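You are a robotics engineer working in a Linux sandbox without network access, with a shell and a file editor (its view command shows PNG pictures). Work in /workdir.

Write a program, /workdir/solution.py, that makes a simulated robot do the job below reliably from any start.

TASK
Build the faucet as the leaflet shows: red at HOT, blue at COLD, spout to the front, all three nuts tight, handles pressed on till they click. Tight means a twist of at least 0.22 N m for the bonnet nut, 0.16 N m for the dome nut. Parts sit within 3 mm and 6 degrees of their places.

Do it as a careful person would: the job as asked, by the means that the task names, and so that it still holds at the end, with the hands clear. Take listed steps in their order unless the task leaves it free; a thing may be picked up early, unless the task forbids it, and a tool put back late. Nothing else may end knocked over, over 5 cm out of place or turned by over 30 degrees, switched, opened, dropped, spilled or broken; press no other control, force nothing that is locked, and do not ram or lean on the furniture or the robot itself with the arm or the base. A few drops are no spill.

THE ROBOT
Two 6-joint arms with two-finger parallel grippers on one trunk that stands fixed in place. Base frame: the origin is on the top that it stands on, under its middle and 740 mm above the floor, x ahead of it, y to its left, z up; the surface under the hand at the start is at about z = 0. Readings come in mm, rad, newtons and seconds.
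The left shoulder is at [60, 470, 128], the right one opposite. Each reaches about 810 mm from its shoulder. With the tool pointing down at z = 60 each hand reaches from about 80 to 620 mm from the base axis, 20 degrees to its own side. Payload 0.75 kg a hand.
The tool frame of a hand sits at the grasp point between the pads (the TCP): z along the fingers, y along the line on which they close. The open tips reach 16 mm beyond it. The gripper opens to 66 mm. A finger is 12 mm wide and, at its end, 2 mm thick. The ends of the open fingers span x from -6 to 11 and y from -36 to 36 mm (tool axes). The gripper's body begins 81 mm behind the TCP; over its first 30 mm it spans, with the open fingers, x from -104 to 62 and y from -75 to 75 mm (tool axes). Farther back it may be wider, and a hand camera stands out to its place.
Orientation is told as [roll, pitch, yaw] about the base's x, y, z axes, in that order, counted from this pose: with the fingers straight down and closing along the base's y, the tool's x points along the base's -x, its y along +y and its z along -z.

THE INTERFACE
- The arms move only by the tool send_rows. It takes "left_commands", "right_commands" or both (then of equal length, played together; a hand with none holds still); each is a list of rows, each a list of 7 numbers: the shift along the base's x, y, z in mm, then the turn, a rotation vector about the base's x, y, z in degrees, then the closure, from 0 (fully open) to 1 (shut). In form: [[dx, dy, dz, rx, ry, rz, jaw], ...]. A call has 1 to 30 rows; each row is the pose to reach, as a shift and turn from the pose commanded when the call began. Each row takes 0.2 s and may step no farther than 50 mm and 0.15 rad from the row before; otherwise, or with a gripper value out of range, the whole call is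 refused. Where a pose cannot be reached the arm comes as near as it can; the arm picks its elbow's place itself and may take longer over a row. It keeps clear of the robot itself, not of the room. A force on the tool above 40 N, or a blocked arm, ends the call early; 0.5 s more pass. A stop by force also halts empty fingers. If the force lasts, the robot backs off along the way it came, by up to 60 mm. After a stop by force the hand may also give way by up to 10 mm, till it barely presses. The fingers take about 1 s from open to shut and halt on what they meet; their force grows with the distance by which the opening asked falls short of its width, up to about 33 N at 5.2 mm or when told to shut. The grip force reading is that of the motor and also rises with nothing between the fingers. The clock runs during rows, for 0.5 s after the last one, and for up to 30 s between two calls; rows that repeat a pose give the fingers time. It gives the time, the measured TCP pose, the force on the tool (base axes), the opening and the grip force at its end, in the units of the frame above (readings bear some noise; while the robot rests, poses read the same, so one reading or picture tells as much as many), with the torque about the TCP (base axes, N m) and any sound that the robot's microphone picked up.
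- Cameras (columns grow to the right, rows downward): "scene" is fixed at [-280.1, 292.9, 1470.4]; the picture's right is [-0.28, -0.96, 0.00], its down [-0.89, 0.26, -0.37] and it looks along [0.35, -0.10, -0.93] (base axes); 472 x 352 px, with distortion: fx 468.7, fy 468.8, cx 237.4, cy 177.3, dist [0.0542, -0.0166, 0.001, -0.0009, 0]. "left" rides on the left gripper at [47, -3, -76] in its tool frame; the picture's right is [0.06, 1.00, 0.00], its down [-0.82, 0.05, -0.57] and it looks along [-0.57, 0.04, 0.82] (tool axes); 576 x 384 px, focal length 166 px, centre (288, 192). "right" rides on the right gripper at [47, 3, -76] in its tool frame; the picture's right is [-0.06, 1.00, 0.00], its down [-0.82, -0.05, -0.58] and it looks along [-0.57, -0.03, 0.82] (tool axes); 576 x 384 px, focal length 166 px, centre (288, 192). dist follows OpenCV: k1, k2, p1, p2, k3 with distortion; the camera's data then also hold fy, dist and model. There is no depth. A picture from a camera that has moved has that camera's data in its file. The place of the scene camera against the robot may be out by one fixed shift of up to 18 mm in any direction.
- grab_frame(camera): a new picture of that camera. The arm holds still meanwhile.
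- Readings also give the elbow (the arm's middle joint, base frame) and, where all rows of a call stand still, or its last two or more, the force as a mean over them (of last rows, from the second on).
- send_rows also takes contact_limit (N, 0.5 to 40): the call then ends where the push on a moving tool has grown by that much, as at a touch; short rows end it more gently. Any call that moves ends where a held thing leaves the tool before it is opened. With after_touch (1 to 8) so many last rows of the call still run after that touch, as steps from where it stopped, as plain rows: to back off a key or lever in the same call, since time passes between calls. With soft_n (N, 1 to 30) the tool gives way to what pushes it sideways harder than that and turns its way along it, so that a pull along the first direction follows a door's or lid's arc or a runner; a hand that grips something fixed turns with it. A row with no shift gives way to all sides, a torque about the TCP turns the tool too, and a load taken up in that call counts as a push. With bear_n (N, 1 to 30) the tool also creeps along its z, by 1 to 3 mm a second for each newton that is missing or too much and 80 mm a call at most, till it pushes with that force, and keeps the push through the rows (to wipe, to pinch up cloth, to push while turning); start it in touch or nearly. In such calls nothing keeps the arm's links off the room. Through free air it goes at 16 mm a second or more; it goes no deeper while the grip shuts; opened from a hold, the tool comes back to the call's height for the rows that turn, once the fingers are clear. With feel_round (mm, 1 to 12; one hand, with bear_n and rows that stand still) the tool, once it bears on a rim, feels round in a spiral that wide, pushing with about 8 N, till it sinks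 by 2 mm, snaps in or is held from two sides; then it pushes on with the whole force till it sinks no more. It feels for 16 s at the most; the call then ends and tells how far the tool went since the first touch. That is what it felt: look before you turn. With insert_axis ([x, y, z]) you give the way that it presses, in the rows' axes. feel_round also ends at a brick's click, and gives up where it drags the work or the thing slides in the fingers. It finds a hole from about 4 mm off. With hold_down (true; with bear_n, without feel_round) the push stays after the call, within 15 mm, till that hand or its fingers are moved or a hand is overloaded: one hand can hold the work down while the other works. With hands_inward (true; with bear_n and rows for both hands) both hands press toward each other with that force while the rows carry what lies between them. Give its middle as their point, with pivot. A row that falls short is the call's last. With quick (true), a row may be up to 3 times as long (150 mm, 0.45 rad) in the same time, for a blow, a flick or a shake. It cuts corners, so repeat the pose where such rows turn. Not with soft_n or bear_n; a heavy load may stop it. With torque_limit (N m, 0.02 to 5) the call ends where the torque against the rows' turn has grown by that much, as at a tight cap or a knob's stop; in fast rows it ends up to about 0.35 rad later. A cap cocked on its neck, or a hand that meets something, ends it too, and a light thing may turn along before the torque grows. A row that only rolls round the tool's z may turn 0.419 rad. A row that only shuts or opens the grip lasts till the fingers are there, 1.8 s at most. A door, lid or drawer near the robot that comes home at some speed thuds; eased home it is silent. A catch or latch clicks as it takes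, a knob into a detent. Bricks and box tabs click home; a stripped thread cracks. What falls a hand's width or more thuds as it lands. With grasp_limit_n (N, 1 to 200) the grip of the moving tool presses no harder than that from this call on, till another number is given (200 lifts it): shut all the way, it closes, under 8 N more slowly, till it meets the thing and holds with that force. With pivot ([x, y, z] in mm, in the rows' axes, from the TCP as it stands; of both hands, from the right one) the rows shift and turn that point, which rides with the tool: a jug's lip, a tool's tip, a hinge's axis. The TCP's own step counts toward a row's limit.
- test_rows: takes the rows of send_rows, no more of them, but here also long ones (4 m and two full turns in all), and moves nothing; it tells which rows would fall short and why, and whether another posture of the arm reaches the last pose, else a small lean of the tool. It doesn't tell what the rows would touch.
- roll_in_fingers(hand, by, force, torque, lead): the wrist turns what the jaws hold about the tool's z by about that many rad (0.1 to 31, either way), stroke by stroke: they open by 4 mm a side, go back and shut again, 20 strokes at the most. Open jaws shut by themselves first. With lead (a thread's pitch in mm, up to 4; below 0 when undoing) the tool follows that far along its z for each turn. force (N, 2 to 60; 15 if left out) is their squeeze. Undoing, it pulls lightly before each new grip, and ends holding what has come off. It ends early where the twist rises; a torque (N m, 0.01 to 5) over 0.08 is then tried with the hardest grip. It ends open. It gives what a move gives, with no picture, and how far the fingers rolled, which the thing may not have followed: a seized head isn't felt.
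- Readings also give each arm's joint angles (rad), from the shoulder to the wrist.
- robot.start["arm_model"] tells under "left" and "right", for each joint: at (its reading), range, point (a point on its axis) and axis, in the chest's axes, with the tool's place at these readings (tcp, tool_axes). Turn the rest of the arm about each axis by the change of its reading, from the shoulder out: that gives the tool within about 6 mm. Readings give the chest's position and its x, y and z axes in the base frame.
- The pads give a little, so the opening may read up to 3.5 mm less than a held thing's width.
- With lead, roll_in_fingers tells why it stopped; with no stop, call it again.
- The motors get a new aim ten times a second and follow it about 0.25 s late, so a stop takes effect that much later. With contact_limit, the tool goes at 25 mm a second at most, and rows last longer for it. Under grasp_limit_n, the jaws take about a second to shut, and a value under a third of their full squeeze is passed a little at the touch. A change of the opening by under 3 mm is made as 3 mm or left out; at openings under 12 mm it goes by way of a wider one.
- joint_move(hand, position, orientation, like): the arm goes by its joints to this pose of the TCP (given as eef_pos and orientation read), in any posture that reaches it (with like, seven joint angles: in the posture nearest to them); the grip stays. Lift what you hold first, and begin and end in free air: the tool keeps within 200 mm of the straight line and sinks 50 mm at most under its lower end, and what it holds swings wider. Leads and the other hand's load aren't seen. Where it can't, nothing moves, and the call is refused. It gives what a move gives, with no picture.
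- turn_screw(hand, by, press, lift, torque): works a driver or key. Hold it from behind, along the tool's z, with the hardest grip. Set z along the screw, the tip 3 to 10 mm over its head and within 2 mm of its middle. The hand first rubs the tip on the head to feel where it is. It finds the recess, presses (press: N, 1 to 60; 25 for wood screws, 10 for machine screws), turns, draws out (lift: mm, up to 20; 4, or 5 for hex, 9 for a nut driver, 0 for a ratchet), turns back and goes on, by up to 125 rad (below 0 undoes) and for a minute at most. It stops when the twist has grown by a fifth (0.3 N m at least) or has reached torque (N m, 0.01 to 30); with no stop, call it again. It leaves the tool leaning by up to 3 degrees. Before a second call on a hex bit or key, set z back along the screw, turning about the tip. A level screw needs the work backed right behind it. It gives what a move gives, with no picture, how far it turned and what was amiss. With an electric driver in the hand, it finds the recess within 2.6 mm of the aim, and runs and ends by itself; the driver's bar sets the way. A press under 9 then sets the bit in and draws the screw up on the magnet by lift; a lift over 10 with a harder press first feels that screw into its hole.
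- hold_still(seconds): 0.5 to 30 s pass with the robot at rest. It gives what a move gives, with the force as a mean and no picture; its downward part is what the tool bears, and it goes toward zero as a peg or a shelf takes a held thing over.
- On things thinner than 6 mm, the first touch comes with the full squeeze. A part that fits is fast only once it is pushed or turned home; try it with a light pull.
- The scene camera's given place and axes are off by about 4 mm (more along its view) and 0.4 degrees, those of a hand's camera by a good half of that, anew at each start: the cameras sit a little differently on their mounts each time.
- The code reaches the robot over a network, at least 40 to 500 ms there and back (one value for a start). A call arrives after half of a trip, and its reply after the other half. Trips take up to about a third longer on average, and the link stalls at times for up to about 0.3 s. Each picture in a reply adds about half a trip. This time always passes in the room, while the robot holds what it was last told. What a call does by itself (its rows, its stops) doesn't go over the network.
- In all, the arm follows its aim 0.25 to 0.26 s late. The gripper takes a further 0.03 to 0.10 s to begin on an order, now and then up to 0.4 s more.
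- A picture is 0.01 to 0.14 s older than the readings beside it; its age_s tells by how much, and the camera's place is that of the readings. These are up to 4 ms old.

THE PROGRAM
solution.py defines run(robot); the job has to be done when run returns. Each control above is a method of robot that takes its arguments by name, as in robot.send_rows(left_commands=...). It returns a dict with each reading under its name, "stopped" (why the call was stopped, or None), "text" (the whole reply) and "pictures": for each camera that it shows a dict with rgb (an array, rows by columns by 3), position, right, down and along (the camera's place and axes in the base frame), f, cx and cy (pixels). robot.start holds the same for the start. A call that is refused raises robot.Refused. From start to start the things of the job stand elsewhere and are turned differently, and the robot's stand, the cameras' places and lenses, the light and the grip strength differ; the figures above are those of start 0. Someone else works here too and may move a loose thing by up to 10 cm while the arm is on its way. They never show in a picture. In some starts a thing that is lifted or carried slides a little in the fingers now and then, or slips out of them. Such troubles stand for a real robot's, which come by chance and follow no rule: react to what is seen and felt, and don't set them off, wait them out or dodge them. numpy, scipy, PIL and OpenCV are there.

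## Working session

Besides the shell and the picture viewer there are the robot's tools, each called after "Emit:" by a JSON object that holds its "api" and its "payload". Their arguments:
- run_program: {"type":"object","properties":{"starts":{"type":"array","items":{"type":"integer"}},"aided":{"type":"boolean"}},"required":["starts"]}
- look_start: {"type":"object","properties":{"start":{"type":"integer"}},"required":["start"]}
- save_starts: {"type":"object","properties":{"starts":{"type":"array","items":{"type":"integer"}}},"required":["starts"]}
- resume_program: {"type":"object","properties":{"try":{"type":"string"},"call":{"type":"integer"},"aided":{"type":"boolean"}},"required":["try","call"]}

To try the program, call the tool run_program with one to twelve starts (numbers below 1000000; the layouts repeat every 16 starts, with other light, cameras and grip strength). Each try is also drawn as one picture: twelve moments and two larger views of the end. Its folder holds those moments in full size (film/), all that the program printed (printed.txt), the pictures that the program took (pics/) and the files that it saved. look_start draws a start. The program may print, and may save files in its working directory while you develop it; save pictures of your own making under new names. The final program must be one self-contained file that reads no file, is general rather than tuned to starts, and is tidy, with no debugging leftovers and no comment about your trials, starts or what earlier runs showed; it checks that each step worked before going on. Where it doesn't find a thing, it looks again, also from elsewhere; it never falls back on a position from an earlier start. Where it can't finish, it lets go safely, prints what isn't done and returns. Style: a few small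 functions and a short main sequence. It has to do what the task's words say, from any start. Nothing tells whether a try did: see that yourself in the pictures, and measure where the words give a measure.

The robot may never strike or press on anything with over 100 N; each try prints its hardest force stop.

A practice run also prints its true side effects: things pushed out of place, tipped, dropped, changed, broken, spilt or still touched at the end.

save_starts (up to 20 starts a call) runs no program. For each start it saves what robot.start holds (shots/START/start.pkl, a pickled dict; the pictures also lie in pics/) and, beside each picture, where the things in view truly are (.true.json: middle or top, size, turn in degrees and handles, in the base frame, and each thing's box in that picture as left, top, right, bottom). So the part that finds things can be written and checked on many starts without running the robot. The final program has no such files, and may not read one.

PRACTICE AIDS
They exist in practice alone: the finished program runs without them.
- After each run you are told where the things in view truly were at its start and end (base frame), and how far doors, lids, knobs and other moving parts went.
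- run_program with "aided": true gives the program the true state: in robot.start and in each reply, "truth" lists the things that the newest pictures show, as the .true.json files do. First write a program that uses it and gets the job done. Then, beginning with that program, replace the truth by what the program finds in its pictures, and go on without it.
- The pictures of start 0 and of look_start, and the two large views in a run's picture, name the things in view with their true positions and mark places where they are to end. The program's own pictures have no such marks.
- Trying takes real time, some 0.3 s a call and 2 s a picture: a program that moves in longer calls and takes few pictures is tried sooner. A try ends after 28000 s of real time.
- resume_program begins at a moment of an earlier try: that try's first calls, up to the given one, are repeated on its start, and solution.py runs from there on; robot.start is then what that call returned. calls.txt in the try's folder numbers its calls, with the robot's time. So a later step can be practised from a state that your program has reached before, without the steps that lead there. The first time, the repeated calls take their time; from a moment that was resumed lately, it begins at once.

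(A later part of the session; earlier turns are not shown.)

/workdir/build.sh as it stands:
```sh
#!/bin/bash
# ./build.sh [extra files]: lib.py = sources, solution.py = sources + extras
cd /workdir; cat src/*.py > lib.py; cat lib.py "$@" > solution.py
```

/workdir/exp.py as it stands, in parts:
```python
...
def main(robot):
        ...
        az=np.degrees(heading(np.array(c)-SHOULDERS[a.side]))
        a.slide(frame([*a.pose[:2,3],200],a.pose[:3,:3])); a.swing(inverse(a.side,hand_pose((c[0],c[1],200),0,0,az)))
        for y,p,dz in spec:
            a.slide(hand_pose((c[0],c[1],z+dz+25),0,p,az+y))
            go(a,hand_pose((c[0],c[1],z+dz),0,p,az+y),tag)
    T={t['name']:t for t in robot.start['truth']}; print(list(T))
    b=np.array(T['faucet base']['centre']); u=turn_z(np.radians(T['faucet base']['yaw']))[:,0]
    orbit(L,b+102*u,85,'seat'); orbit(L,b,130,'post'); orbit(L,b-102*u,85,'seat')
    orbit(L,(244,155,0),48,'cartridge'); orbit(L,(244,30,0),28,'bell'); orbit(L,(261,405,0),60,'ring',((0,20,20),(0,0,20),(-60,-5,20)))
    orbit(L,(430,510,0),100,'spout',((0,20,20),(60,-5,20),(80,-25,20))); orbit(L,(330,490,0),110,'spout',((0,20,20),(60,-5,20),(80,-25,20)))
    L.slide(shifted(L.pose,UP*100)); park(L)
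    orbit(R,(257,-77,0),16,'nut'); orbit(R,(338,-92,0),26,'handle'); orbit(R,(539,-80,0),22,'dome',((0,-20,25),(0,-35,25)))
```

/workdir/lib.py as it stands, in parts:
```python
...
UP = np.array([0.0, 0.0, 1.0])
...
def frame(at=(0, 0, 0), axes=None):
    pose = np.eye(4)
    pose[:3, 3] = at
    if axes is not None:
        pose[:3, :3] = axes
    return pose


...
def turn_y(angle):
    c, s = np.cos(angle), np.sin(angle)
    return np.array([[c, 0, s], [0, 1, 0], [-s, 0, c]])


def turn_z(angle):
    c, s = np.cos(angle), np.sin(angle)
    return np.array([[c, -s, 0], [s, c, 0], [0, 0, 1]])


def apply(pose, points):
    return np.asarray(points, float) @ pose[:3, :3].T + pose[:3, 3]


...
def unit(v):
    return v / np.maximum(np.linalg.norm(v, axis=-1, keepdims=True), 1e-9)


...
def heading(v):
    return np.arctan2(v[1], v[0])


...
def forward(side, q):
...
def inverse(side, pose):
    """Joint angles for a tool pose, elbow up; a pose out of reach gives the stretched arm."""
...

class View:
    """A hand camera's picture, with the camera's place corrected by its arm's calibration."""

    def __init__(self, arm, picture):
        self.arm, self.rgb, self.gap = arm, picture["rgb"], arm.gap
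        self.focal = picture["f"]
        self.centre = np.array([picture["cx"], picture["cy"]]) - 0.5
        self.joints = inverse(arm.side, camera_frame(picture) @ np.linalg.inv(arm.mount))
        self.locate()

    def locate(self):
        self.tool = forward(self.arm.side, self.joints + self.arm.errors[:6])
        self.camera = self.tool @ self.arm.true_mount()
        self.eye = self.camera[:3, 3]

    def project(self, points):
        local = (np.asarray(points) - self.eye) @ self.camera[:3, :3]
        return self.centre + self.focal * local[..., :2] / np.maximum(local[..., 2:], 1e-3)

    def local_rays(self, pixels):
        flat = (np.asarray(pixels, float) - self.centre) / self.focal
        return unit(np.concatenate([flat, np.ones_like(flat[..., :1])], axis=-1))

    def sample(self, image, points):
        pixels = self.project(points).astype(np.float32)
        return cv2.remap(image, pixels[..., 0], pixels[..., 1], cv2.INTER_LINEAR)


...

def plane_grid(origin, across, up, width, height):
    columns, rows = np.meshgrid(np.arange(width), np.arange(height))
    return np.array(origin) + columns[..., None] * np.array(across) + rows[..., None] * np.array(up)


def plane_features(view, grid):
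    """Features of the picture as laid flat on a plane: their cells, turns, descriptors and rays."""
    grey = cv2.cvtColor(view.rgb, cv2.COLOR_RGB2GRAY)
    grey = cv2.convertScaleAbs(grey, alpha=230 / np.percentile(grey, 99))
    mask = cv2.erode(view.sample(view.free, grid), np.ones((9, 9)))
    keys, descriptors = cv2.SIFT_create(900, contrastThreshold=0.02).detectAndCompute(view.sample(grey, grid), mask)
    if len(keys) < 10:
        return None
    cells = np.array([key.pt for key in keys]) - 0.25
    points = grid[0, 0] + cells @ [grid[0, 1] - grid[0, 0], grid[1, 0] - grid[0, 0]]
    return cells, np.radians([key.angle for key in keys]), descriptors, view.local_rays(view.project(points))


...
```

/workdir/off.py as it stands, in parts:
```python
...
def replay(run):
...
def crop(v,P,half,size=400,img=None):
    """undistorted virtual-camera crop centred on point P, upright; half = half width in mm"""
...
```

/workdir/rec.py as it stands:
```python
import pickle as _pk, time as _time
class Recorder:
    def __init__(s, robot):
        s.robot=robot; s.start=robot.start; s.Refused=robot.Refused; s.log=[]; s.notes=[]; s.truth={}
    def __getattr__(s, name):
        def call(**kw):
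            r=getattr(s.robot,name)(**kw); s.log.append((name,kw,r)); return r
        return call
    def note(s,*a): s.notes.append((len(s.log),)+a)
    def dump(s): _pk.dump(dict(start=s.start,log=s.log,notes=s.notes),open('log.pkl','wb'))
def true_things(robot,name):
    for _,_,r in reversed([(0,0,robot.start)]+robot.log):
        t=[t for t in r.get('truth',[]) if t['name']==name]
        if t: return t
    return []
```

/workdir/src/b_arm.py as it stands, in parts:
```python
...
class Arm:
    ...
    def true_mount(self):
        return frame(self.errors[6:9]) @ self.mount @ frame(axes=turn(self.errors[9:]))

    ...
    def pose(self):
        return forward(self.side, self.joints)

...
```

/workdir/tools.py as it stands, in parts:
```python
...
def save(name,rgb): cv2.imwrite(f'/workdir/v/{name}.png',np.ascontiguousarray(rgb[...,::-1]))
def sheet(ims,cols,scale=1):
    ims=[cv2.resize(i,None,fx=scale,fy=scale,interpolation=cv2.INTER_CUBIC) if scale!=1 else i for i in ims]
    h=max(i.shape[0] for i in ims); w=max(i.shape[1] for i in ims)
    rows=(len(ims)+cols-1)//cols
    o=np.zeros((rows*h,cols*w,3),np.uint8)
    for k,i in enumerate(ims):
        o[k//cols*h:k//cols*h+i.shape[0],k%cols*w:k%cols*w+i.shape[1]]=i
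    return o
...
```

View /workdir/v/a.png

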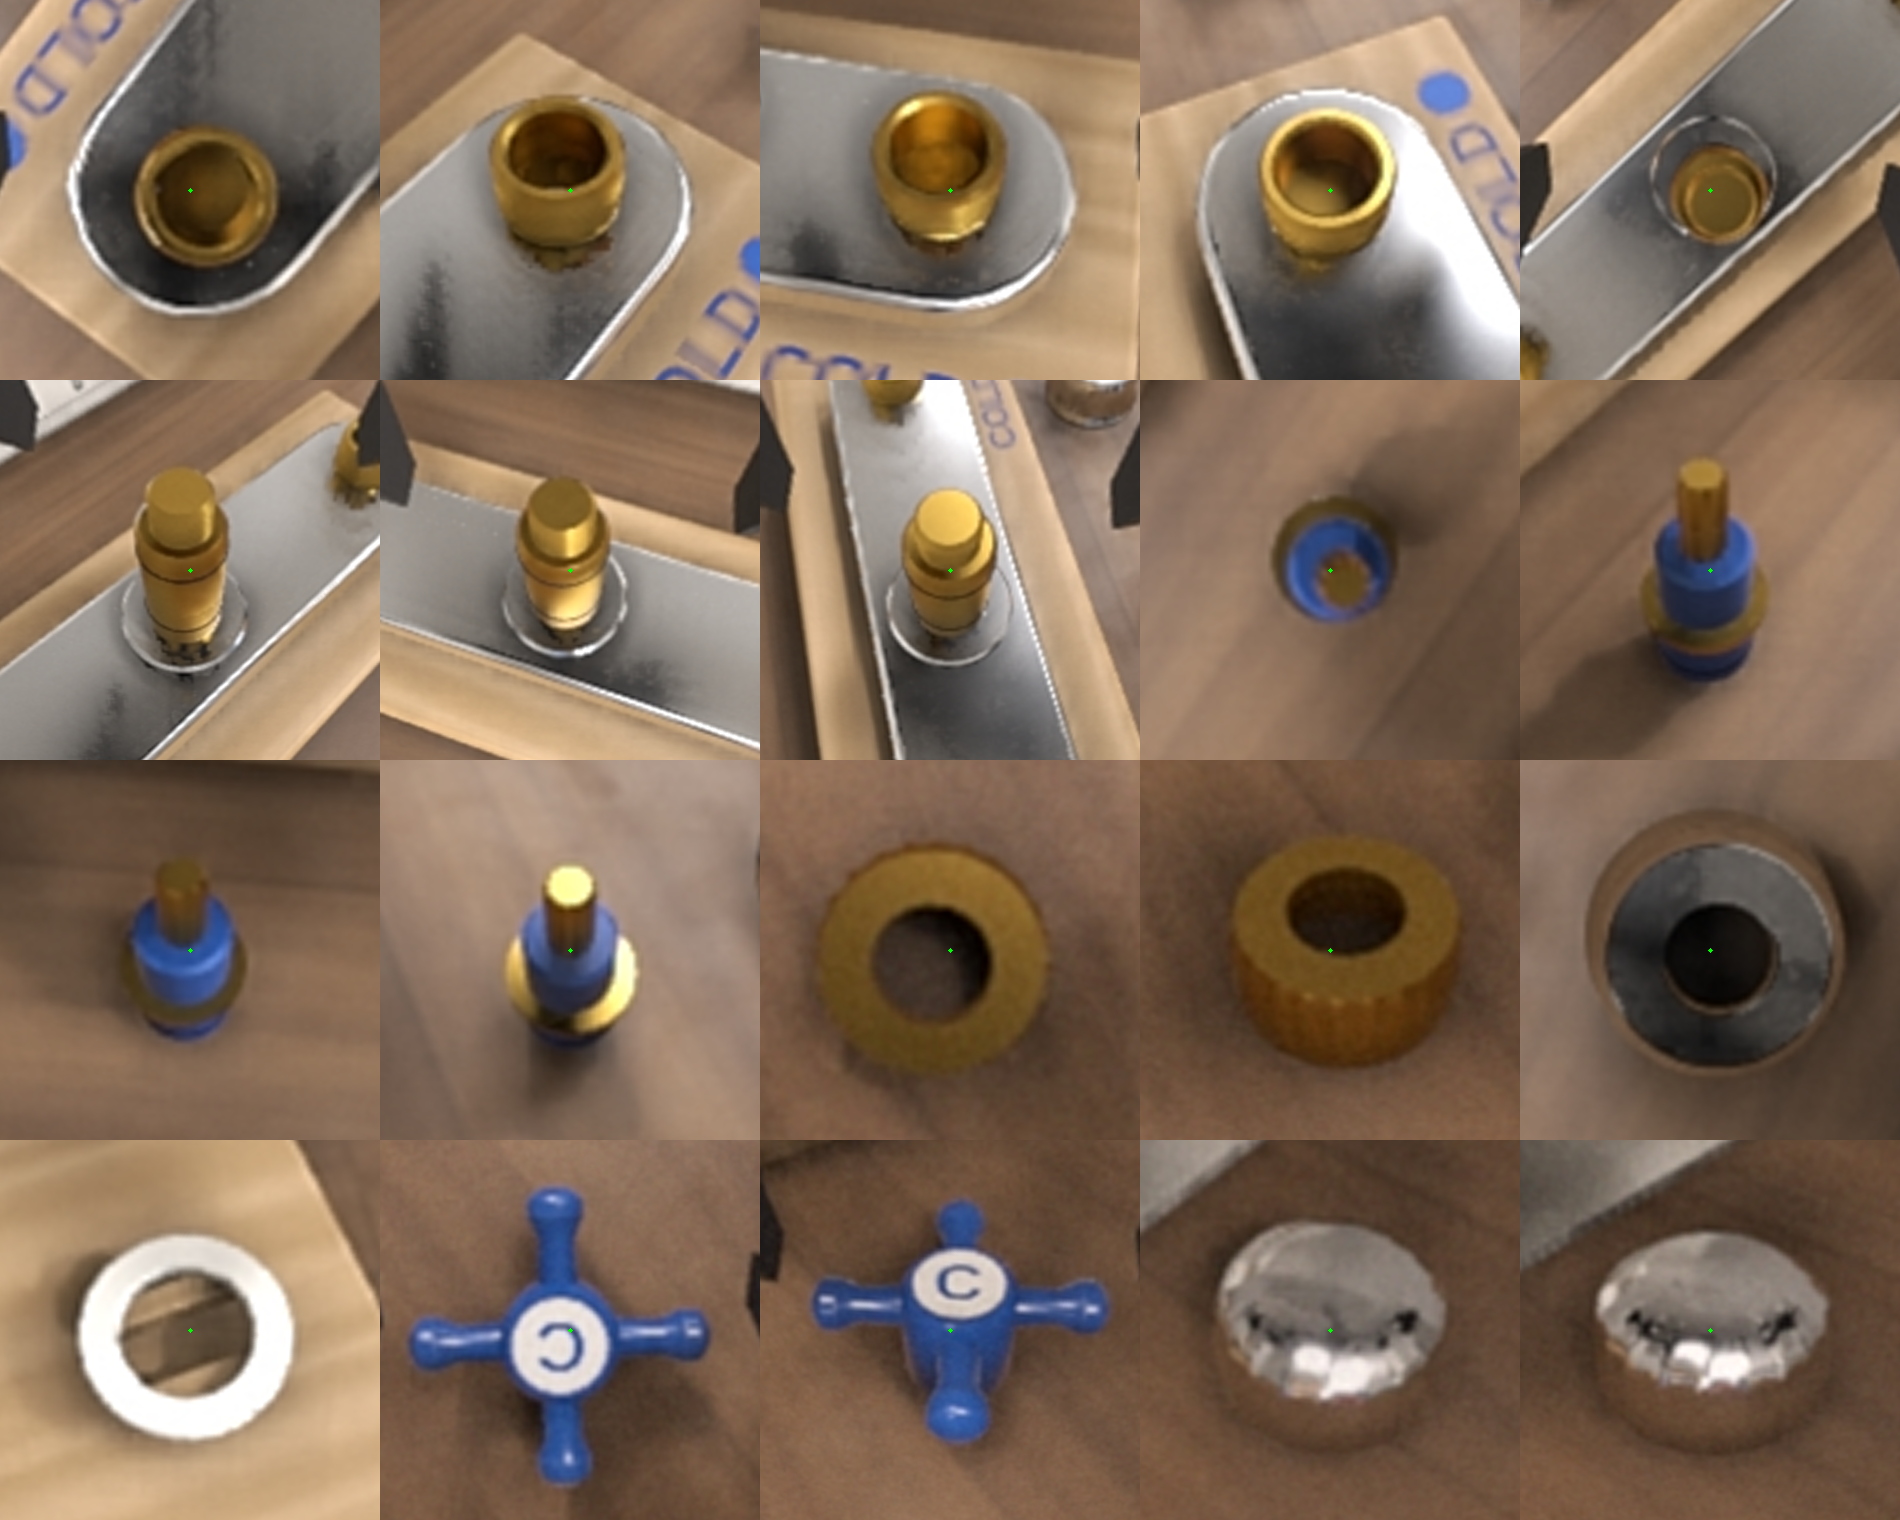

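```bash
cd /workdir && cat > m1.py <<'EOF'
from off import *
from scipy.optimize import minimize
D,arms,V=replay('007_start5')
def grads(v):
    f=cv2.GaussianBlur(np.log(v.rgb.astype(np.float32)+15),(0,0),0.6)
    v.gx=cv2.Scharr(f,-1,1,0)/32; v.gy=cv2.Scharr(f,-1,0,1)/32
for v in V: grads(v)
th=np.linspace(0,2*np.pi,72,endpoint=False); C=np.stack([np.cos(th),np.sin(th),0*th],-1); Tn=np.stack([-np.sin(th),np.cos(th),0*th],-1)
def resp(v,c,r,z):
    P=np.array([c[0],c[1],0])+np.asarray(r)[...,None,None]*C+np.asarray(z)[...,None,None]*UP
    P=P.reshape(-1,72,3)
    t=unit(v.project(P+.1*Tn)-v.project(P))
    g=-t[...,1:]*v.sample(v.gx,P)+t[...,:1]*v.sample(v.gy,P); h=t[...,:1]*v.sample(v.gx,P)+t[...,1:]*v.sample(v.gy,P)
    return np.sqrt(np.maximum(np.linalg.norm(g,axis=-1)-np.linalg.norm(h,axis=-1),0)).mean(-1)
def fit(vs,x0,sp=(3,3,1.5,4)):
    rng=np.random.default_rng(0); f=lambda x:-sum(resp(v,x[:2],x[2],x[3])[0] for v in vs)
    c=sorted([np.array(x0)+rng.uniform(-1,1,4)*sp for _ in range(600)],key=f)[:5]
    o=min([minimize(f,x,method='Nelder-Mead',options=dict(initial_simplex=x+np.r_[np.zeros((1,4)),.5*np.eye(4)])) for x in c],key=lambda o:o.fun); return o.x
b=np.array([356,152,0.]); u=turn_z(np.radians(-91))[:,0]
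g=lambda t:[v for v in V if v.tag==t]
spec=[('seat',g('seat')[:4],(*(b+102*u)[:2],10,72),40,85),('seat',g('seat')[4:],(*(b-102*u)[:2],10,72),40,85),('post',g('post'),(356,152,7,126),45,130),('cart',g('cartridge'),(244,155,3.7,48),-2,52),('nut',g('nut'),(257,-77,9,16),-2,30),
('bell',g('bell')[:1],(244,30,9,28),-2,32),('ring',g('ring'),(261,405,19.5,24),5,30),('handle',g('handle'),(338,-92,9,26),-2,30),('hub',g('spout')[:3],(430,510,12,60),5,80)]
ims=[]
for n,vs,x0,z0,z1 in spec:
    x=fit(vs,x0,(3,3,1.5,4) if n not in('hub','bell') else ((15,15,1.5,12) if n=='hub' else (3,3,1,0.1))); print(n,x)
    Z,R=np.meshgrid(np.arange(z1,z0,-.25),np.arange(0,30,.25),indexing='ij')
    H=np.array([sum(resp(v,x[:2],r,z) for v in vs) for r,z in zip(R,Z)]); H=(H-H.min())/np.ptp(H)
    im=cv2.resize(cv2.applyColorMap((H*255).astype(np.uint8),cv2.COLORMAP_INFERNO)[...,::-1],None,fx=2.5,fy=2.5)
    for z in range(int(np.ceil(z0/5)*5),z1,5):
        cv2.putText(im,str(z),(0,int((z1-z)*10)+4),0,.4,(255,255,255))
        for r in range(5,30,5): cv2.circle(im,(r*10,int((z1-z)*10)),1,(0,255,0),-1)
    ims.append(im)
save('a',sheet([np.vstack([ims[0],ims[4]]),ims[2],np.vstack([ims[3],ims[5]]),np.vstack([ims[6],ims[7]]),ims[8]],5))
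EOF
python3 m1.py
```

```text
seat [355.73  52.27   9.61  74.99]
seat [357.03 255.5    9.4   74.88]
post [356.63 154.19   6.54 126.39]
cart [244.47 156.61   2.95  49.7 ]
nut [259.73 -77.02   8.39  14.98]
bell [244.45  31.43   8.49  28.5 ]
ring [260.19 405.92  19.54  23.89]
handle [340.55 -91.65   9.39  25.35]
hub [434.88 511.51  12.08  54.84]
```

View /workdir/v/a.png

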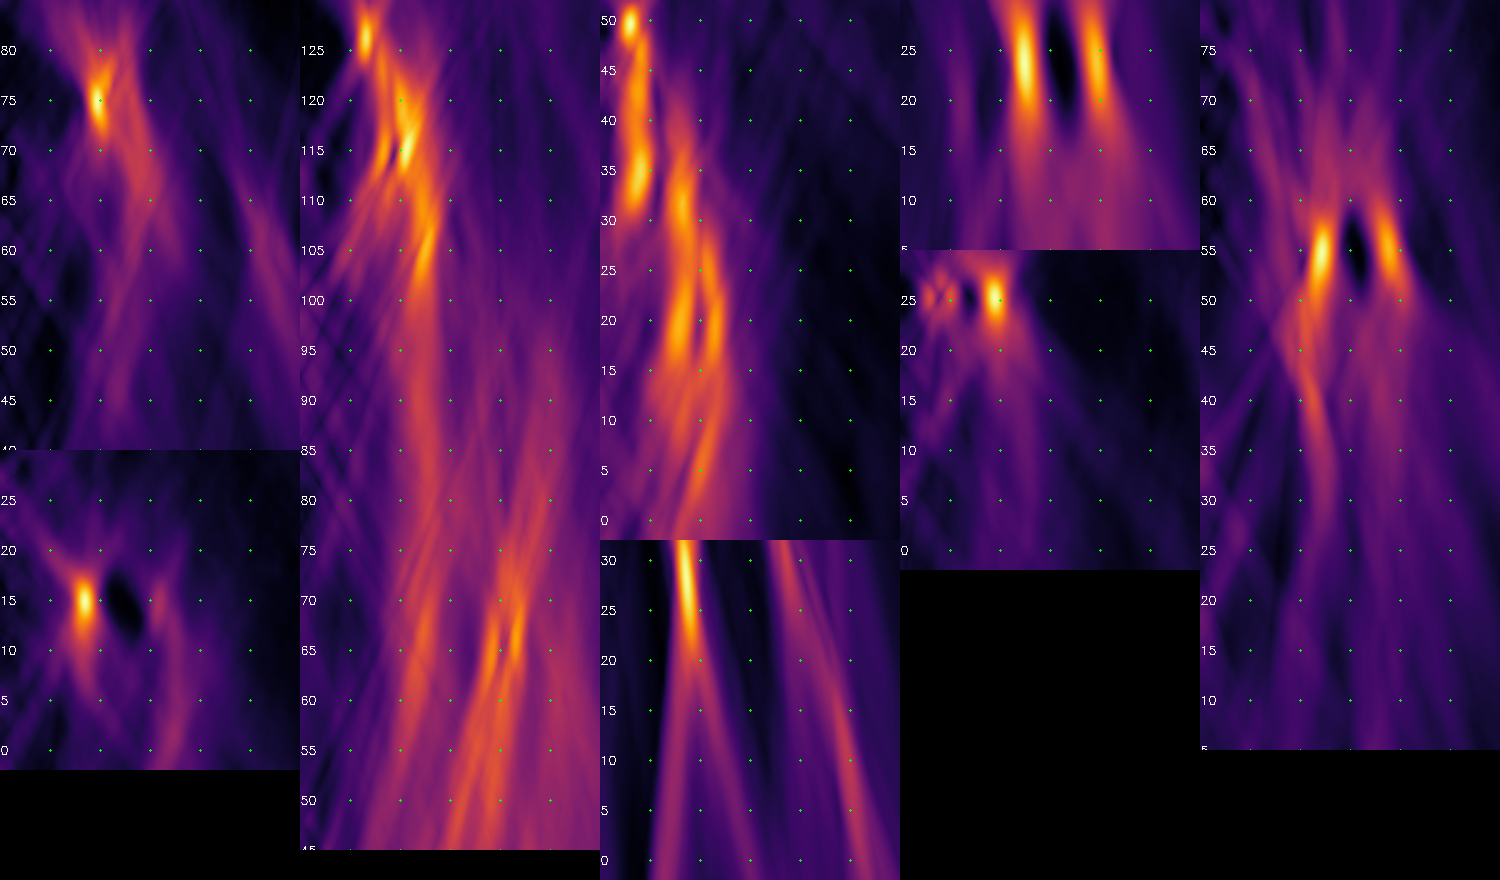

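```bash
cd /workdir && cat > m1.py <<'EOF'
from off import *
D,arms,V=replay('007_start5')
h=np.array([434.9,511.5,0]); d=-turn_z(np.radians(10))[:,0]
ims=[]
for v in V:
    if v.tag in('spout','ring','grip'):
        n=np.cross(d,UP); e=v.eye-h
        if abs(e@n)<60: continue
        G=h+np.arange(-40,230,.3)[None,:,None]*d+np.arange(125,-10,-.3)[:,None,None]*UP
        im=v.sample(v.rgb,G).copy()
        for a in range(-20,230,20):
            for b in range(0,125,20): cv2.circle(im,(int((a+40)/.3),int((125-b)/.3)),3 if a%100==0 and b%100==0 else 1,(255,0,0),-1)
        print(v.tag,e@d,e@n,e[2]); ims.append(im)
save('a',sheet(ims[:1]+ims[-5:],2))
EOF
python3 m1.py
```

```text
grip 219.06927669802806 -633.993496423122 335.201758628861
grip 133.30373186471317 -647.5115583965908 265.42808374599934
grip 218.17143667289864 -634.7432397431853 335.5622992705135
grip 133.92990480742696 -649.4518802051236 265.235397297785
ring 207.41432455960978 -70.68510476162679 169.50904152934925
spout 19.72024357051436 -74.65343205407653 170.8106905051765
spout 122.7401374237568 -76.05233211540094 181.59417089535373
```

View /workdir/v/a.png

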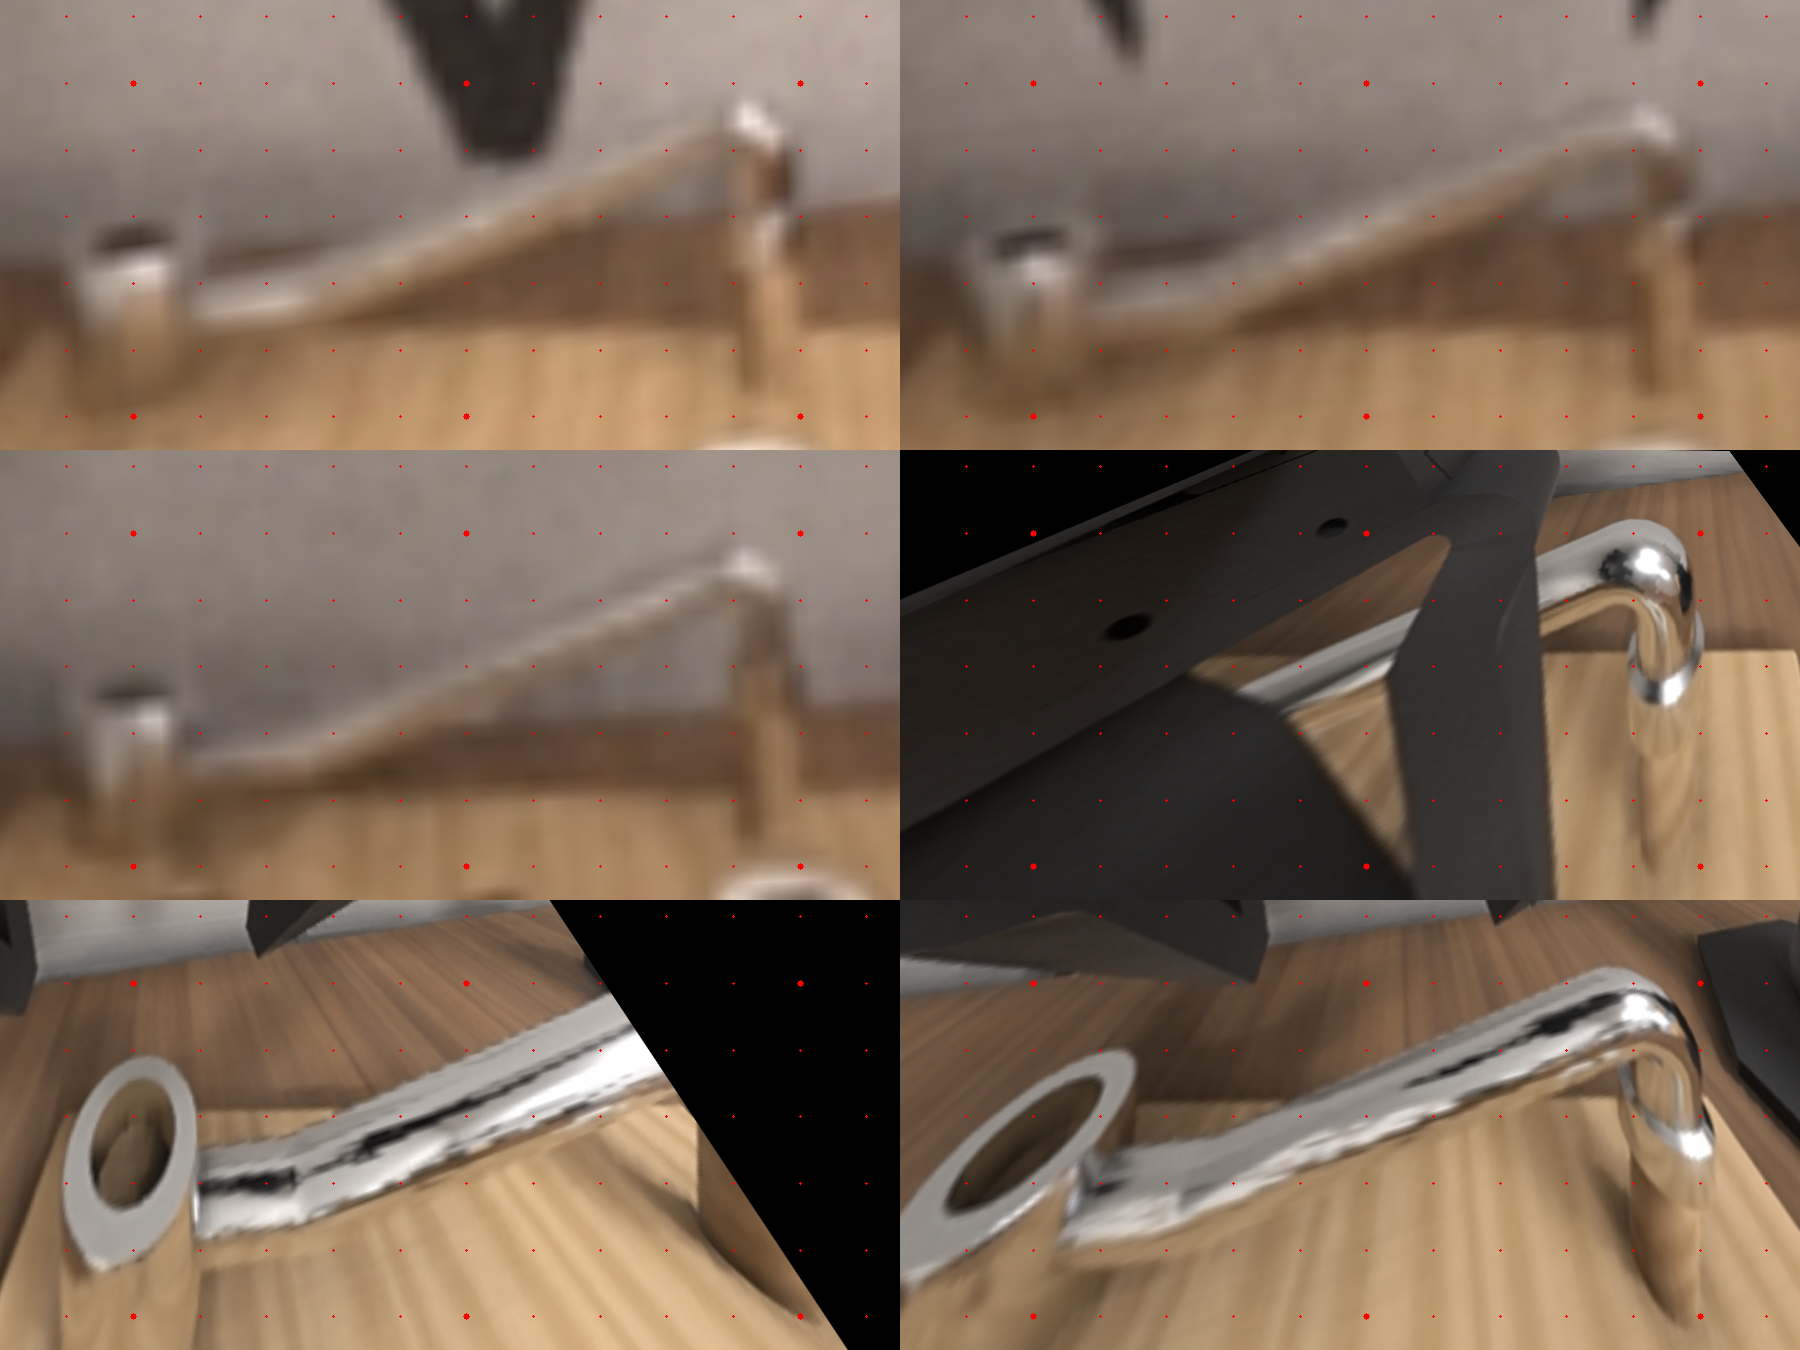

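```bash
cd /workdir && cat > src/c1_shapes.py <<'EOF'
# ------------------------------------------------------------------ shapes

RED, BLUE, BRASS, GREY, WOOD, OTHER = range(6)


class Lathe:
    """A solid of revolution. The profile lists (radius, height, paint of the next face) anticlockwise."""

    def __init__(self, profile, pose=None):
        self.pose = np.eye(4) if pose is None else pose
        self.back = np.linalg.inv(self.pose)
        self.corners = np.array([p[:2] for p in profile], float)
        self.paints = np.array([p[2] for p in profile])
        self.sides = np.roll(self.corners, -1, axis=0) - self.corners
        self.normals = unit(self.sides[:, ::-1] * [1, -1])
        self.real = self.corners[:, 0] + self.corners[:, 0] + self.sides[:, 0] > 0
        self.low = self.corners[:, 1].min() - 8
        self.field = self.distance_field()

    def distance_field(self):
        width, height = (4 * (self.corners.max(0) - [0, self.low] + 8)).astype(int)
        solid = np.zeros((height, width), np.uint8)
        cv2.fillPoly(solid, [np.round(4 * (self.corners - [0, self.low])).astype(np.int32)], 1)
        inside, outside = (cv2.distanceTransform(m, cv2.DIST_L2, cv2.DIST_MASK_PRECISE) for m in (solid, 1 - solid))
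        return (outside - np.maximum(inside - 1, 0)) / 4

    def distance(self, points):
        p = apply(self.back, points)
        r, z = 4 * np.hypot(p[..., 0], p[..., 1]), 4 * (p[..., 2] - self.low)
        row, column = np.clip(z, 0, len(self.field) - 1), np.minimum(r, self.field.shape[1] - 1)
        return self.field[(row + 0.5).astype(int), (column + 0.5).astype(int)] + np.hypot(r - column, z - row) / 4

    def edges(self, eye, step):
        """Points and directions of the rims and outlines that show from the eye."""
        eye = apply(self.back, eye)
        points, directions = [], []
        for k, (r, z) in enumerate(self.corners):
            before, after = self.normals[k - 1], self.normals[k]
            if r > 0:
                out = circle(max(int(6.3 * r / step), 8))
                sight = np.column_stack([out @ eye - r, np.full(len(out), eye[2] - z)])
                sharp = before @ after < 0.75 or self.paints[k - 1] != self.paints[k]
                keep = ((sight @ before > 0) != (sight @ after > 0)) | (sharp & (sight @ after > 0))
                points.append(r * out[keep] + z * UP)
                directions.append(np.cross(UP, out[keep]))
            cosine = (after[0] * r - after[1] * (eye[2] - z)) / max(after[0] * np.hypot(*eye[:2]), 1e-6)
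            if self.real[k] and after[0] > 0.05 and abs(cosine) < 1:
                along = self.corners[k] + np.outer(midpoints(np.linalg.norm(self.sides[k]), step), self.sides[k])
                for sign in (-1, 1):
                    out = turn_z(heading(eye) + sign * np.arccos(cosine))[:, 0]
                    points.append(along @ [out, UP])
                    directions.append(np.tile(unit(self.sides[k] @ [out, UP]), (len(along), 1)))
        return apply(self.pose, np.concatenate(points)), np.concatenate(directions) @ self.pose[:3, :3].T

    def skin(self, step):
        """Points spread over the surface, with their normals and paints."""
        rows = []
        for corner, side, normal, paint in zip(*(a[self.real] for a in (self.corners, self.sides, self.normals, self.paints))):
            for r, z in corner + np.outer(midpoints(np.linalg.norm(side), step), side):
                out = circle(max(int(6.3 * r / step), 3))
                rows.append(np.column_stack([r * out + z * UP, normal[0] * out + normal[1] * UP, np.full(len(out), paint)]))
        rows = np.concatenate(rows)
        return apply(self.pose, rows[:, :3]), rows[:, 3:6] @ self.pose[:3, :3].T, rows[:, 6].astype(int)


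class Slab:
    """An upright block, with its ends rounded by the given radius."""

    def __init__(self, centre, size, paint=OTHER, radius=0.0):
        self.centre, self.half, self.paint, self.radius = np.array(centre, float), np.array(size) / 2, paint, radius

    def distance(self, points):
        d = np.abs(points - self.centre) - self.half + [self.radius, self.radius, 0]
        flat = np.linalg.norm(np.maximum(d[..., :2], 0), axis=-1) + np.minimum(d[..., :2].max(-1), 0) - self.radius
        return np.hypot(np.maximum(flat, 0), np.maximum(d[..., 2], 0)) + np.minimum(np.maximum(flat, d[..., 2]), 0)

    def outline(self, step):
        points, normals = [], []
        for k in range(4):
            axes = turn_z(k * np.pi / 2)
            a, b = np.abs(self.half @ axes)[:2] - self.radius
            for t in midpoints(2 * b, step) if b else []:
                points.append(axes @ [a + self.radius, b * (2 * t - 1), 0])
                normals.append(axes[:, 0])
            for t in midpoints(1.57 * self.radius, step) if self.radius else []:
                normals.append(axes @ turn_z(t * np.pi / 2)[:, 0])
                points.append(axes @ [a, b, 0] + self.radius * normals[-1])
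        return np.array(points) + self.centre, np.array(normals)

    def edges(self, eye, step):
        points, normals = self.outline(3 * step)
        lift = self.half[2] * UP
        return np.concatenate([points + lift, points - lift]), np.tile(np.cross(UP, normals), (2, 1))

    def skin(self, step):
        x, y = np.meshgrid(*((2 * midpoints(2 * h, 3 * step) - 1) * h for h in self.half[:2]))
        top = self.centre + np.column_stack([x.ravel(), y.ravel(), np.full(x.size, self.half[2])])
        top = top[self.distance(top) < 0.1]
        return top, np.tile(UP, (len(top), 1)), np.full(len(top), self.paint)


class Shape:
    """Solids joined into one rigid thing."""

    def __init__(self, *solids):
        self.solids = solids
        points, normals, paints = (np.concatenate(a) for a in zip(*(solid.skin(2.5) for solid in solids)))
        outer = self.distance(points + 0.6 * normals) > 0.2
        self.points, self.normals, self.paints = points[outer], normals[outer], paints[outer]
        self.middle = (points.min(0) + points.max(0)) / 2
        self.size = np.linalg.norm(points - self.middle, axis=1).max()

    def distance(self, points):
        return np.min([solid.distance(points) for solid in self.solids], axis=0)

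    def edges(self, eye, step):
        return (np.concatenate(a) for a in zip(*(solid.edges(eye, step) for solid in self.solids)))


def circle(count):
    angles = (np.arange(count) + 0.5) * 2 * np.pi / count
    return np.column_stack([np.cos(angles), np.sin(angles), np.zeros(count)])


def midpoints(length, step):
    count = max(round(length / step), 1)
    return (np.arange(count) + 0.5) / count


def rod(start, end, radius, paint):
    start, end = np.array(start, float), np.array(end, float)
    length = np.linalg.norm(end - start)
    profile = [(0, 0, paint), (radius, 0, paint), (radius, length, paint), (0, length, paint)]
    return Lathe(profile, frame(start, swivel(UP, end - start)))


def swivel(a, b):
    """The shortest turn from one direction to another."""
    return Rotation.align_vectors([b], [a])[0].as_matrix()


EOF
cat > src/c2_models.py <<'EOF'
# ------------------------------------------------- the things of the job

SEAT_SPACING = 101.6


def cartridge_shape(paint):
    return Shape(Lathe([(0, 0, paint), (7.5, 0, paint), (8.5, 1, paint), (8.5, 17, BRASS), (11, 17, BRASS), (11, 19, BRASS),
                        (8, 19, paint), (8, 32, paint), (7, 33, paint), (3.8, 33, BRASS), (3.8, 48, BRASS), (3, 49, BRASS),
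                        (0, 49, BRASS)]))


def handle_shape(paint):
    hub = Lathe([(4, 0, paint), (11, 0, paint), (11, 25, paint), (10.3, 26, paint), (9.3, 26, GREY), (0, 26, OTHER),
                 (0, 14, OTHER), (4, 14, OTHER)])
    spoke = [(0, 9, paint), (3.6, 9, paint), (3.6, 21, paint), (5, 24, paint), (5, 26.5, paint), (3.5, 29, paint), (0, 30, paint)]
    return Shape(hub, *(Lathe(spoke, frame(20 * UP, turn_z(k * np.pi / 2) @ turn_y(np.pi / 2))) for k in range(4)))


def base_shape():
    seat = [(0, 55, BRASS), (12, 55, BRASS), (12, 64, BRASS), (13.3, 65, BRASS), (13.3, 73.5, BRASS), (12, 75, BRASS),
            (9.5, 75, BRASS), (9.3, 58, BRASS), (0, 58, BRASS)]
    post = [(0, 55, GREY), (21.5, 55, GREY), (21.5, 66, GREY), (12, 66, BRASS), (12, 113, BRASS), (10.5, 115, BRASS),
            (8, 115, BRASS), (8, 124.5, BRASS), (6.5, 126, BRASS), (0, 126, BRASS)]
    return Shape(Slab((0, 0, 20), (300, 110, 40), WOOD), Slab((0, 0, 47.5), (262, 58, 15), GREY, 29), Lathe(post),
                 *(Lathe(seat, frame((x, 0, 0))) for x in (-SEAT_SPACING, SEAT_SPACING)),
                 rod((-134, -42, 39), (-134, -42, 40.3), 6.5, RED), rod((134, -42, 39), (134, -42, 40.3), 6.5, BLUE))


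def spout_shape():
    hub = Lathe([(12.3, 0, OTHER), (19.5, 0, OTHER), (19.5, 42, OTHER), (18.7, 43, GREY), (12.3, 43, OTHER)])
    bends = [(15, 0, 20), (50, 0, 24), (176, 0, 75), (186, 0, 73), (190, 0, 64), (190, 0, 46)]
    return Shape(hub, *(rod(a, b, 9, GREY) for a, b in zip(bends, bends[1:])), rod((190, 0, 38), (190, 0, 48), 11, OTHER))


SHAPES = {
    "base": base_shape(),
    "hot cartridge": cartridge_shape(RED),
    "cold cartridge": cartridge_shape(BLUE),
    "bonnet nut": Shape(Lathe([(13.5, 0, BRASS), (16.8, 0, BRASS), (16.8, 15.5, BRASS), (16.3, 16, BRASS), (8.5, 16, OTHER),
                               (8.5, 13, OTHER), (13.5, 13, OTHER)])),
    "bell cover": Shape(Lathe([(23, 0, OTHER), (25.5, 0, OTHER), (25.5, 2.5, OTHER), (23, 8, OTHER), (21, 20, OTHER),
                               (18.5, 28, GREY), (8.5, 28, OTHER), (8.5, 26, OTHER), (18, 25, OTHER)])),
    "bearing ring": Shape(Lathe([(12.4, 0, GREY), (19.5, 0, GREY), (19.5, 4, GREY), (12.4, 4, GREY)])),
    "spout": spout_shape(),
    "dome nut": Shape(Lathe([(8, 0, OTHER), (19.5, 0, OTHER), (19.5, 14, OTHER), (17.5, 18, GREY), (12, 21, GREY),
                             (0, 22, OTHER), (0, 13, OTHER), (8, 13, OTHER)])),
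    "hot handle": handle_shape(RED),
    "cold handle": handle_shape(BLUE),
}


EOF
mv src/c_calib.py src/c3_calib.py
cat >> off.py <<'EOF'
def overlay(v,shape,pose,P,half,size=450,col=(0,255,0)):
    im,to=crop(v,P,half,size); im=im.copy()
    eye=apply(np.linalg.inv(pose),v.eye); p,d=shape.edges(eye,1.5)
    st=np.geomspace(1.2,120,22); vis=(shape.distance(p[:,None]+unit(eye-p)[:,None]*st[:,None]).min(1)>-0.25)&(shape.distance(p)>-.4)
    for x,y in to(apply(pose,p[vis])): cv2.circle(im,(int(round(x)),int(round(y))),0,col,-1); cv2.circle(im,(int(round(x))+1,int(round(y))),0,col,-1)
    return im
EOF
./build.sh rec.py exp.py; cat > m1.py <<'EOF'
from off import *
D,arms,V=replay('007_start5')
g=lambda t:[v for v in V if v.tag==t]
B=frame((356.45,153.95,0),turn_z(np.radians(-90.37)))
ims=[]
for k in (0,1,2): ims.append(overlay(g('seat')[k],SHAPES['base'],B,apply(B,(115,-10,55)),50))
ims.append(overlay(g('seat')[7],SHAPES['base'],B,apply(B,(-115,-10,55)),50))
for k in (1,2): ims.append(overlay(g('post')[k],SHAPES['base'],B,apply(B,(0,0,90)),50))
for k in (1,2): ims.append(overlay(g('cartridge')[k],SHAPES['cold cartridge'],frame((244.47,156.61,0.5)),(244,156,25),28))
ims.append(overlay(g('nut')[1],SHAPES['bonnet nut'],frame((259.7,-77,-1)),(259,-77,8),25))
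ims.append(overlay(g('handle')[1],SHAPES['cold handle'],frame((340.55,-91.65,-.7),turn_z(np.radians(-37))),(340,-92,13),35))
ims.append(overlay(g('dome')[1],SHAPES['dome nut'],frame((541.3,-80,-.7)),(541,-80,11),28))
ims.append(overlay(g('bell')[1],SHAPES['bell cover'],frame((202.3,87.6,.3)),(202,87,14),38))
save('a',sheet(ims,4))
EOF
python3 m1.py
```

```text
(no output)
```

View /workdir/v/a.png

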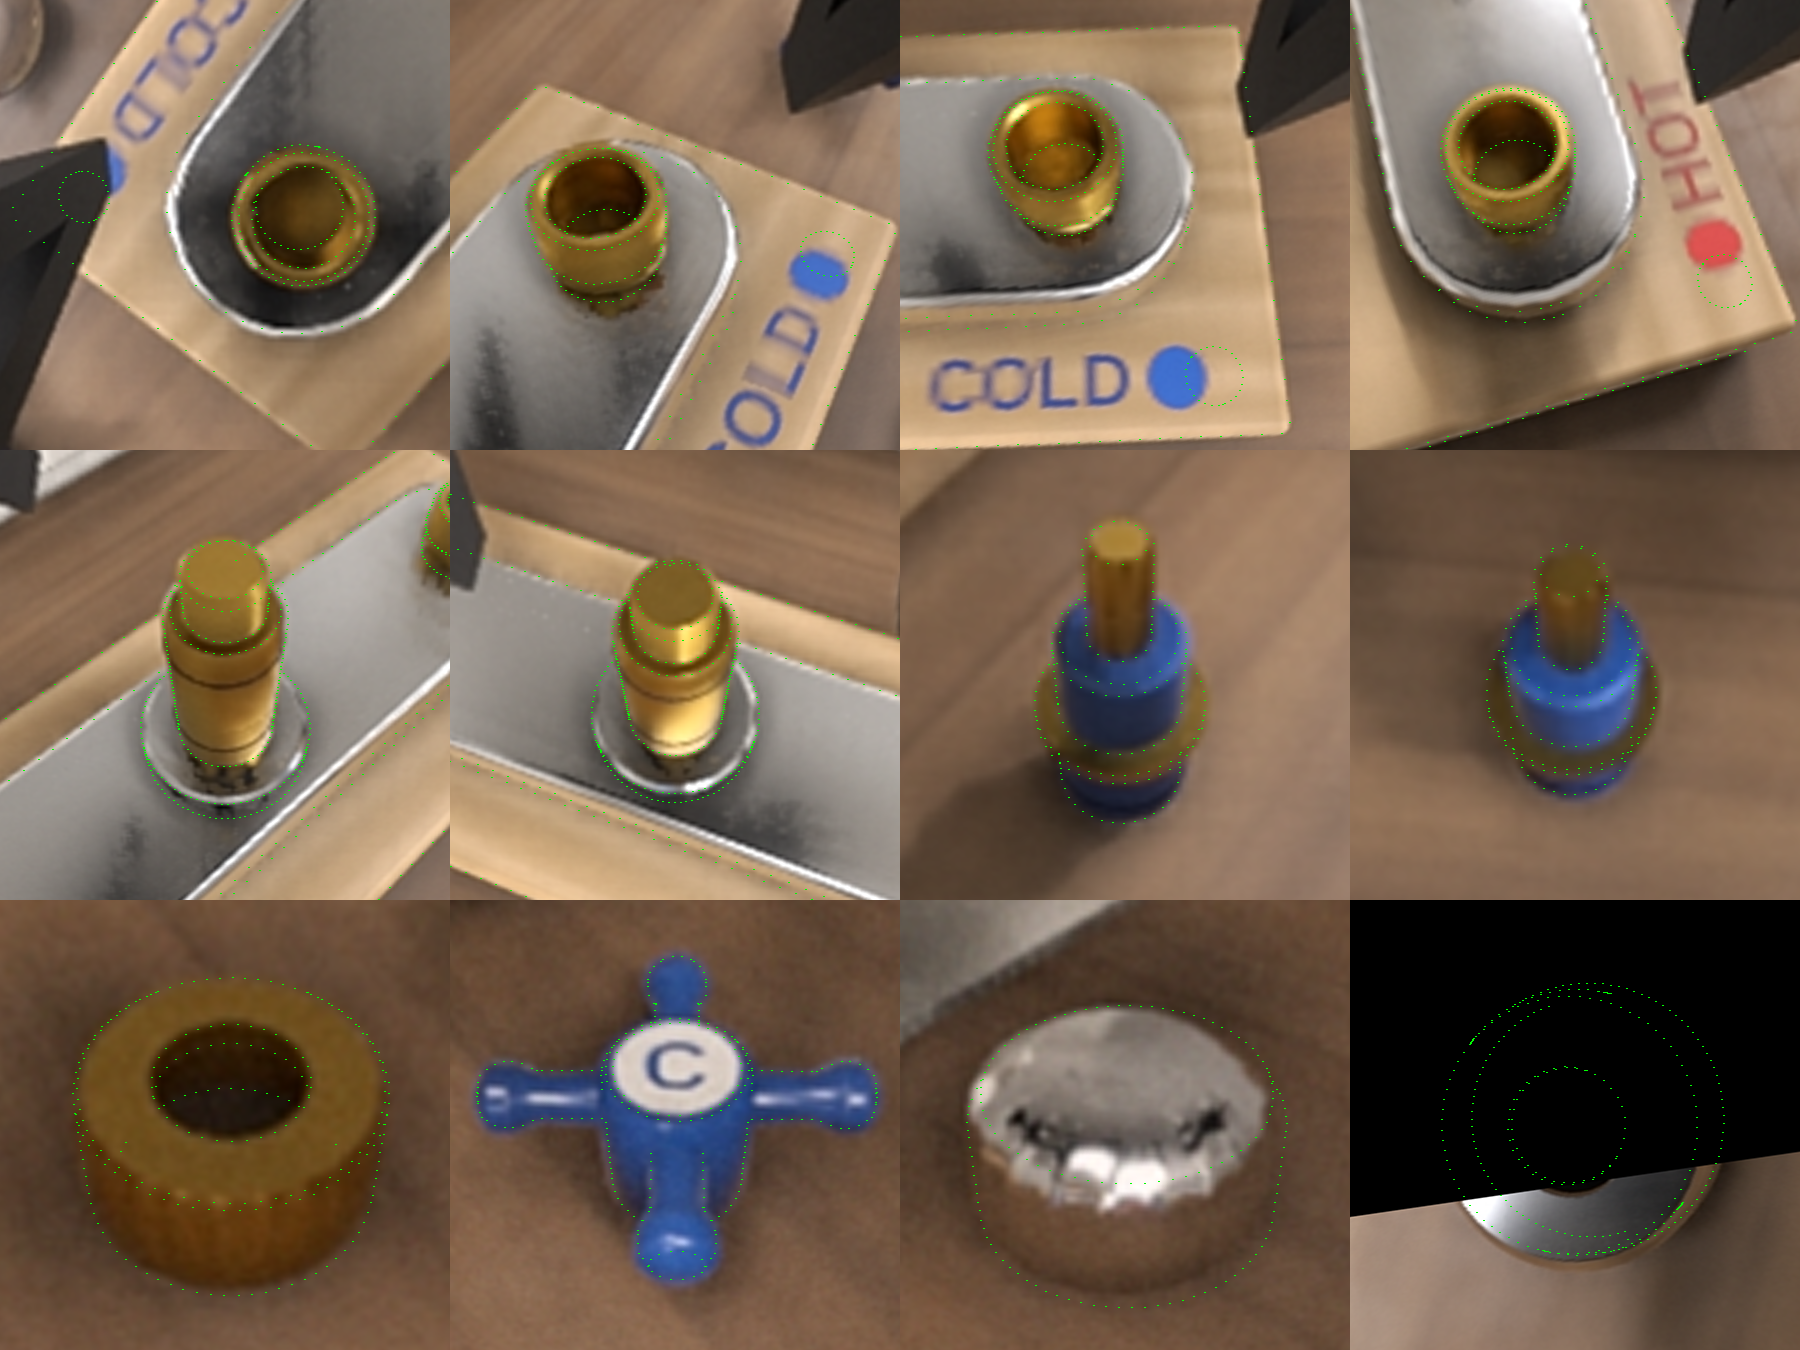

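```bash
cd /workdir && python3 - <<'EOF'
import re
s=open('src/c3_calib.py').read()
i=s.index('class View'); j=s.index('def plane_grid')
open('src/c3_calib.py','w').write(s[:i]+s[j:])
s=open('src/c2_models.py').read()
s=s.replace("rod((-134, -42, 39), (-134, -42, 40.3), 6.5, RED), rod((134, -42, 39), (134, -42, 40.3), 6.5, BLUE)","*(rod((x, -42, 39), (x, -42, 40.3), 6.8, paint) for x, paint in ((-124.7, RED), (124.7, BLUE)))")
s=s.replace("(16.8, 0, BRASS), (16.8, 15.5, BRASS), (16.3, 16, BRASS), (8.5, 16, OTHER)","(16.6, 0, BRASS), (16.6, 15, BRASS), (16, 16, BRASS), (8.5, 16, OTHER)")
s=s.replace("(19.5, 0, OTHER), (19.5, 14, OTHER), (17.5, 18, GREY), (12, 21, GREY)","(18.7, 0, OTHER), (18.7, 14, GREY), (17, 18, GREY), (11, 21, GREY)")
open('src/c2_models.py','w').write(s)
EOF
cat > src/c0_view.py <<'EOF'
# ---------------------------------------------------------------- pictures

# One finger as two convex lumps: tool x, distance outward from its pad, tool z.
FINGER = [np.array([(-4, -0.4, 16.5), (8.5, -0.4, 16.5), (8.5, 2, 16.5), (-29, 2, -45), (21, 2, -40), (19, 24, -30), (-20, 2, -68)]),
          np.array([(x, y, z) for x, z in ((21, -27), (28, -33), (31, -42), (28, -51), (22, -68), (-20, -68)) for y in (2, 26)]
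                   + [(22, 45, -68), (-20, 45, -68)])]


class View:
    """A hand camera's picture, with the camera's place corrected by its arm's calibration."""

    def __init__(self, arm, picture):
        self.arm, self.rgb, self.gap = arm, picture["rgb"], arm.gap
        self.focal = picture["f"]
        self.centre = np.array([picture["cx"], picture["cy"]]) - 0.5
        self.joints = inverse(arm.side, camera_frame(picture) @ np.linalg.inv(arm.mount))
        self.locate()

    def locate(self):
        self.tool = forward(self.arm.side, self.joints + self.arm.errors[:6])
        self.camera = self.tool @ self.arm.true_mount()
        self.eye = self.camera[:3, 3]

    def project(self, points):
        local = (np.asarray(points) - self.eye) @ self.camera[:3, :3]
        return self.centre + self.focal * local[..., :2] / np.maximum(local[..., 2:], 1e-3)

    def local_rays(self, pixels):
        flat = (np.asarray(pixels, float) - self.centre) / self.focal
        return unit(np.concatenate([flat, np.ones_like(flat[..., :1])], axis=-1))

    def sample(self, image, points):
        return read_pixels(image, self.project(points))

    def clear_of_fingers(self, margin):
        mask = np.ones(self.rgb.shape[:2], np.uint8)
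        for lump, sign in itertools.product(FINGER, (-1, 1)):
            corners = self.project(apply(self.tool, (lump + [0, self.gap / 2, 0]) * [1, sign, 1]))
            cv2.fillConvexPoly(mask, cv2.convexHull(np.round(corners).astype(np.int32)), 0)
        mask[-25:] = 0
        return cv2.erode(mask, np.ones((2 * margin + 1,) * 2), borderValue=0)


def camera_frame(picture):
    axes = np.array([picture["right"], picture["down"], picture["along"]]).T
    return frame(picture["position"], Rotation.from_matrix(axes).as_matrix())


def read_pixels(image, pixels):
    flat = np.clip(pixels, -9, 9999).astype(np.float32).reshape(-1, 2)
    padded = np.resize(flat, (len(flat) // 512 + 1, 512, 2))
    values = cv2.remap(image, padded, None, cv2.INTER_LINEAR).reshape(-1, *image.shape[2:])
    return values[:len(flat)].reshape(*pixels.shape[:-1], *image.shape[2:])


EOF
sed -i 's/view.sample(view.free, grid)/view.sample(view.clear_of_fingers(10), grid)/' src/c3_calib.py
./build.sh rec.py exp.py; cat > m1.py <<'EOF'
from off import *
D,arms,V=replay('007_start5')
ims=[]
for v in [v for v in V if v.tag=='finger'][:4]+[v for v in V if v.tag=='grip'][:2]:
    im=np.clip(v.rgb.astype(float)**.6*9,0,255).astype(np.uint8); m=v.clear_of_fingers(0); im[(m>0)&(cv2.erode(m,np.ones((3,3)))==0)]=(255,0,0); ims.append(im)
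save('a',sheet(ims,3))
EOF
python3 m1.py
```

```text
(no output)
```

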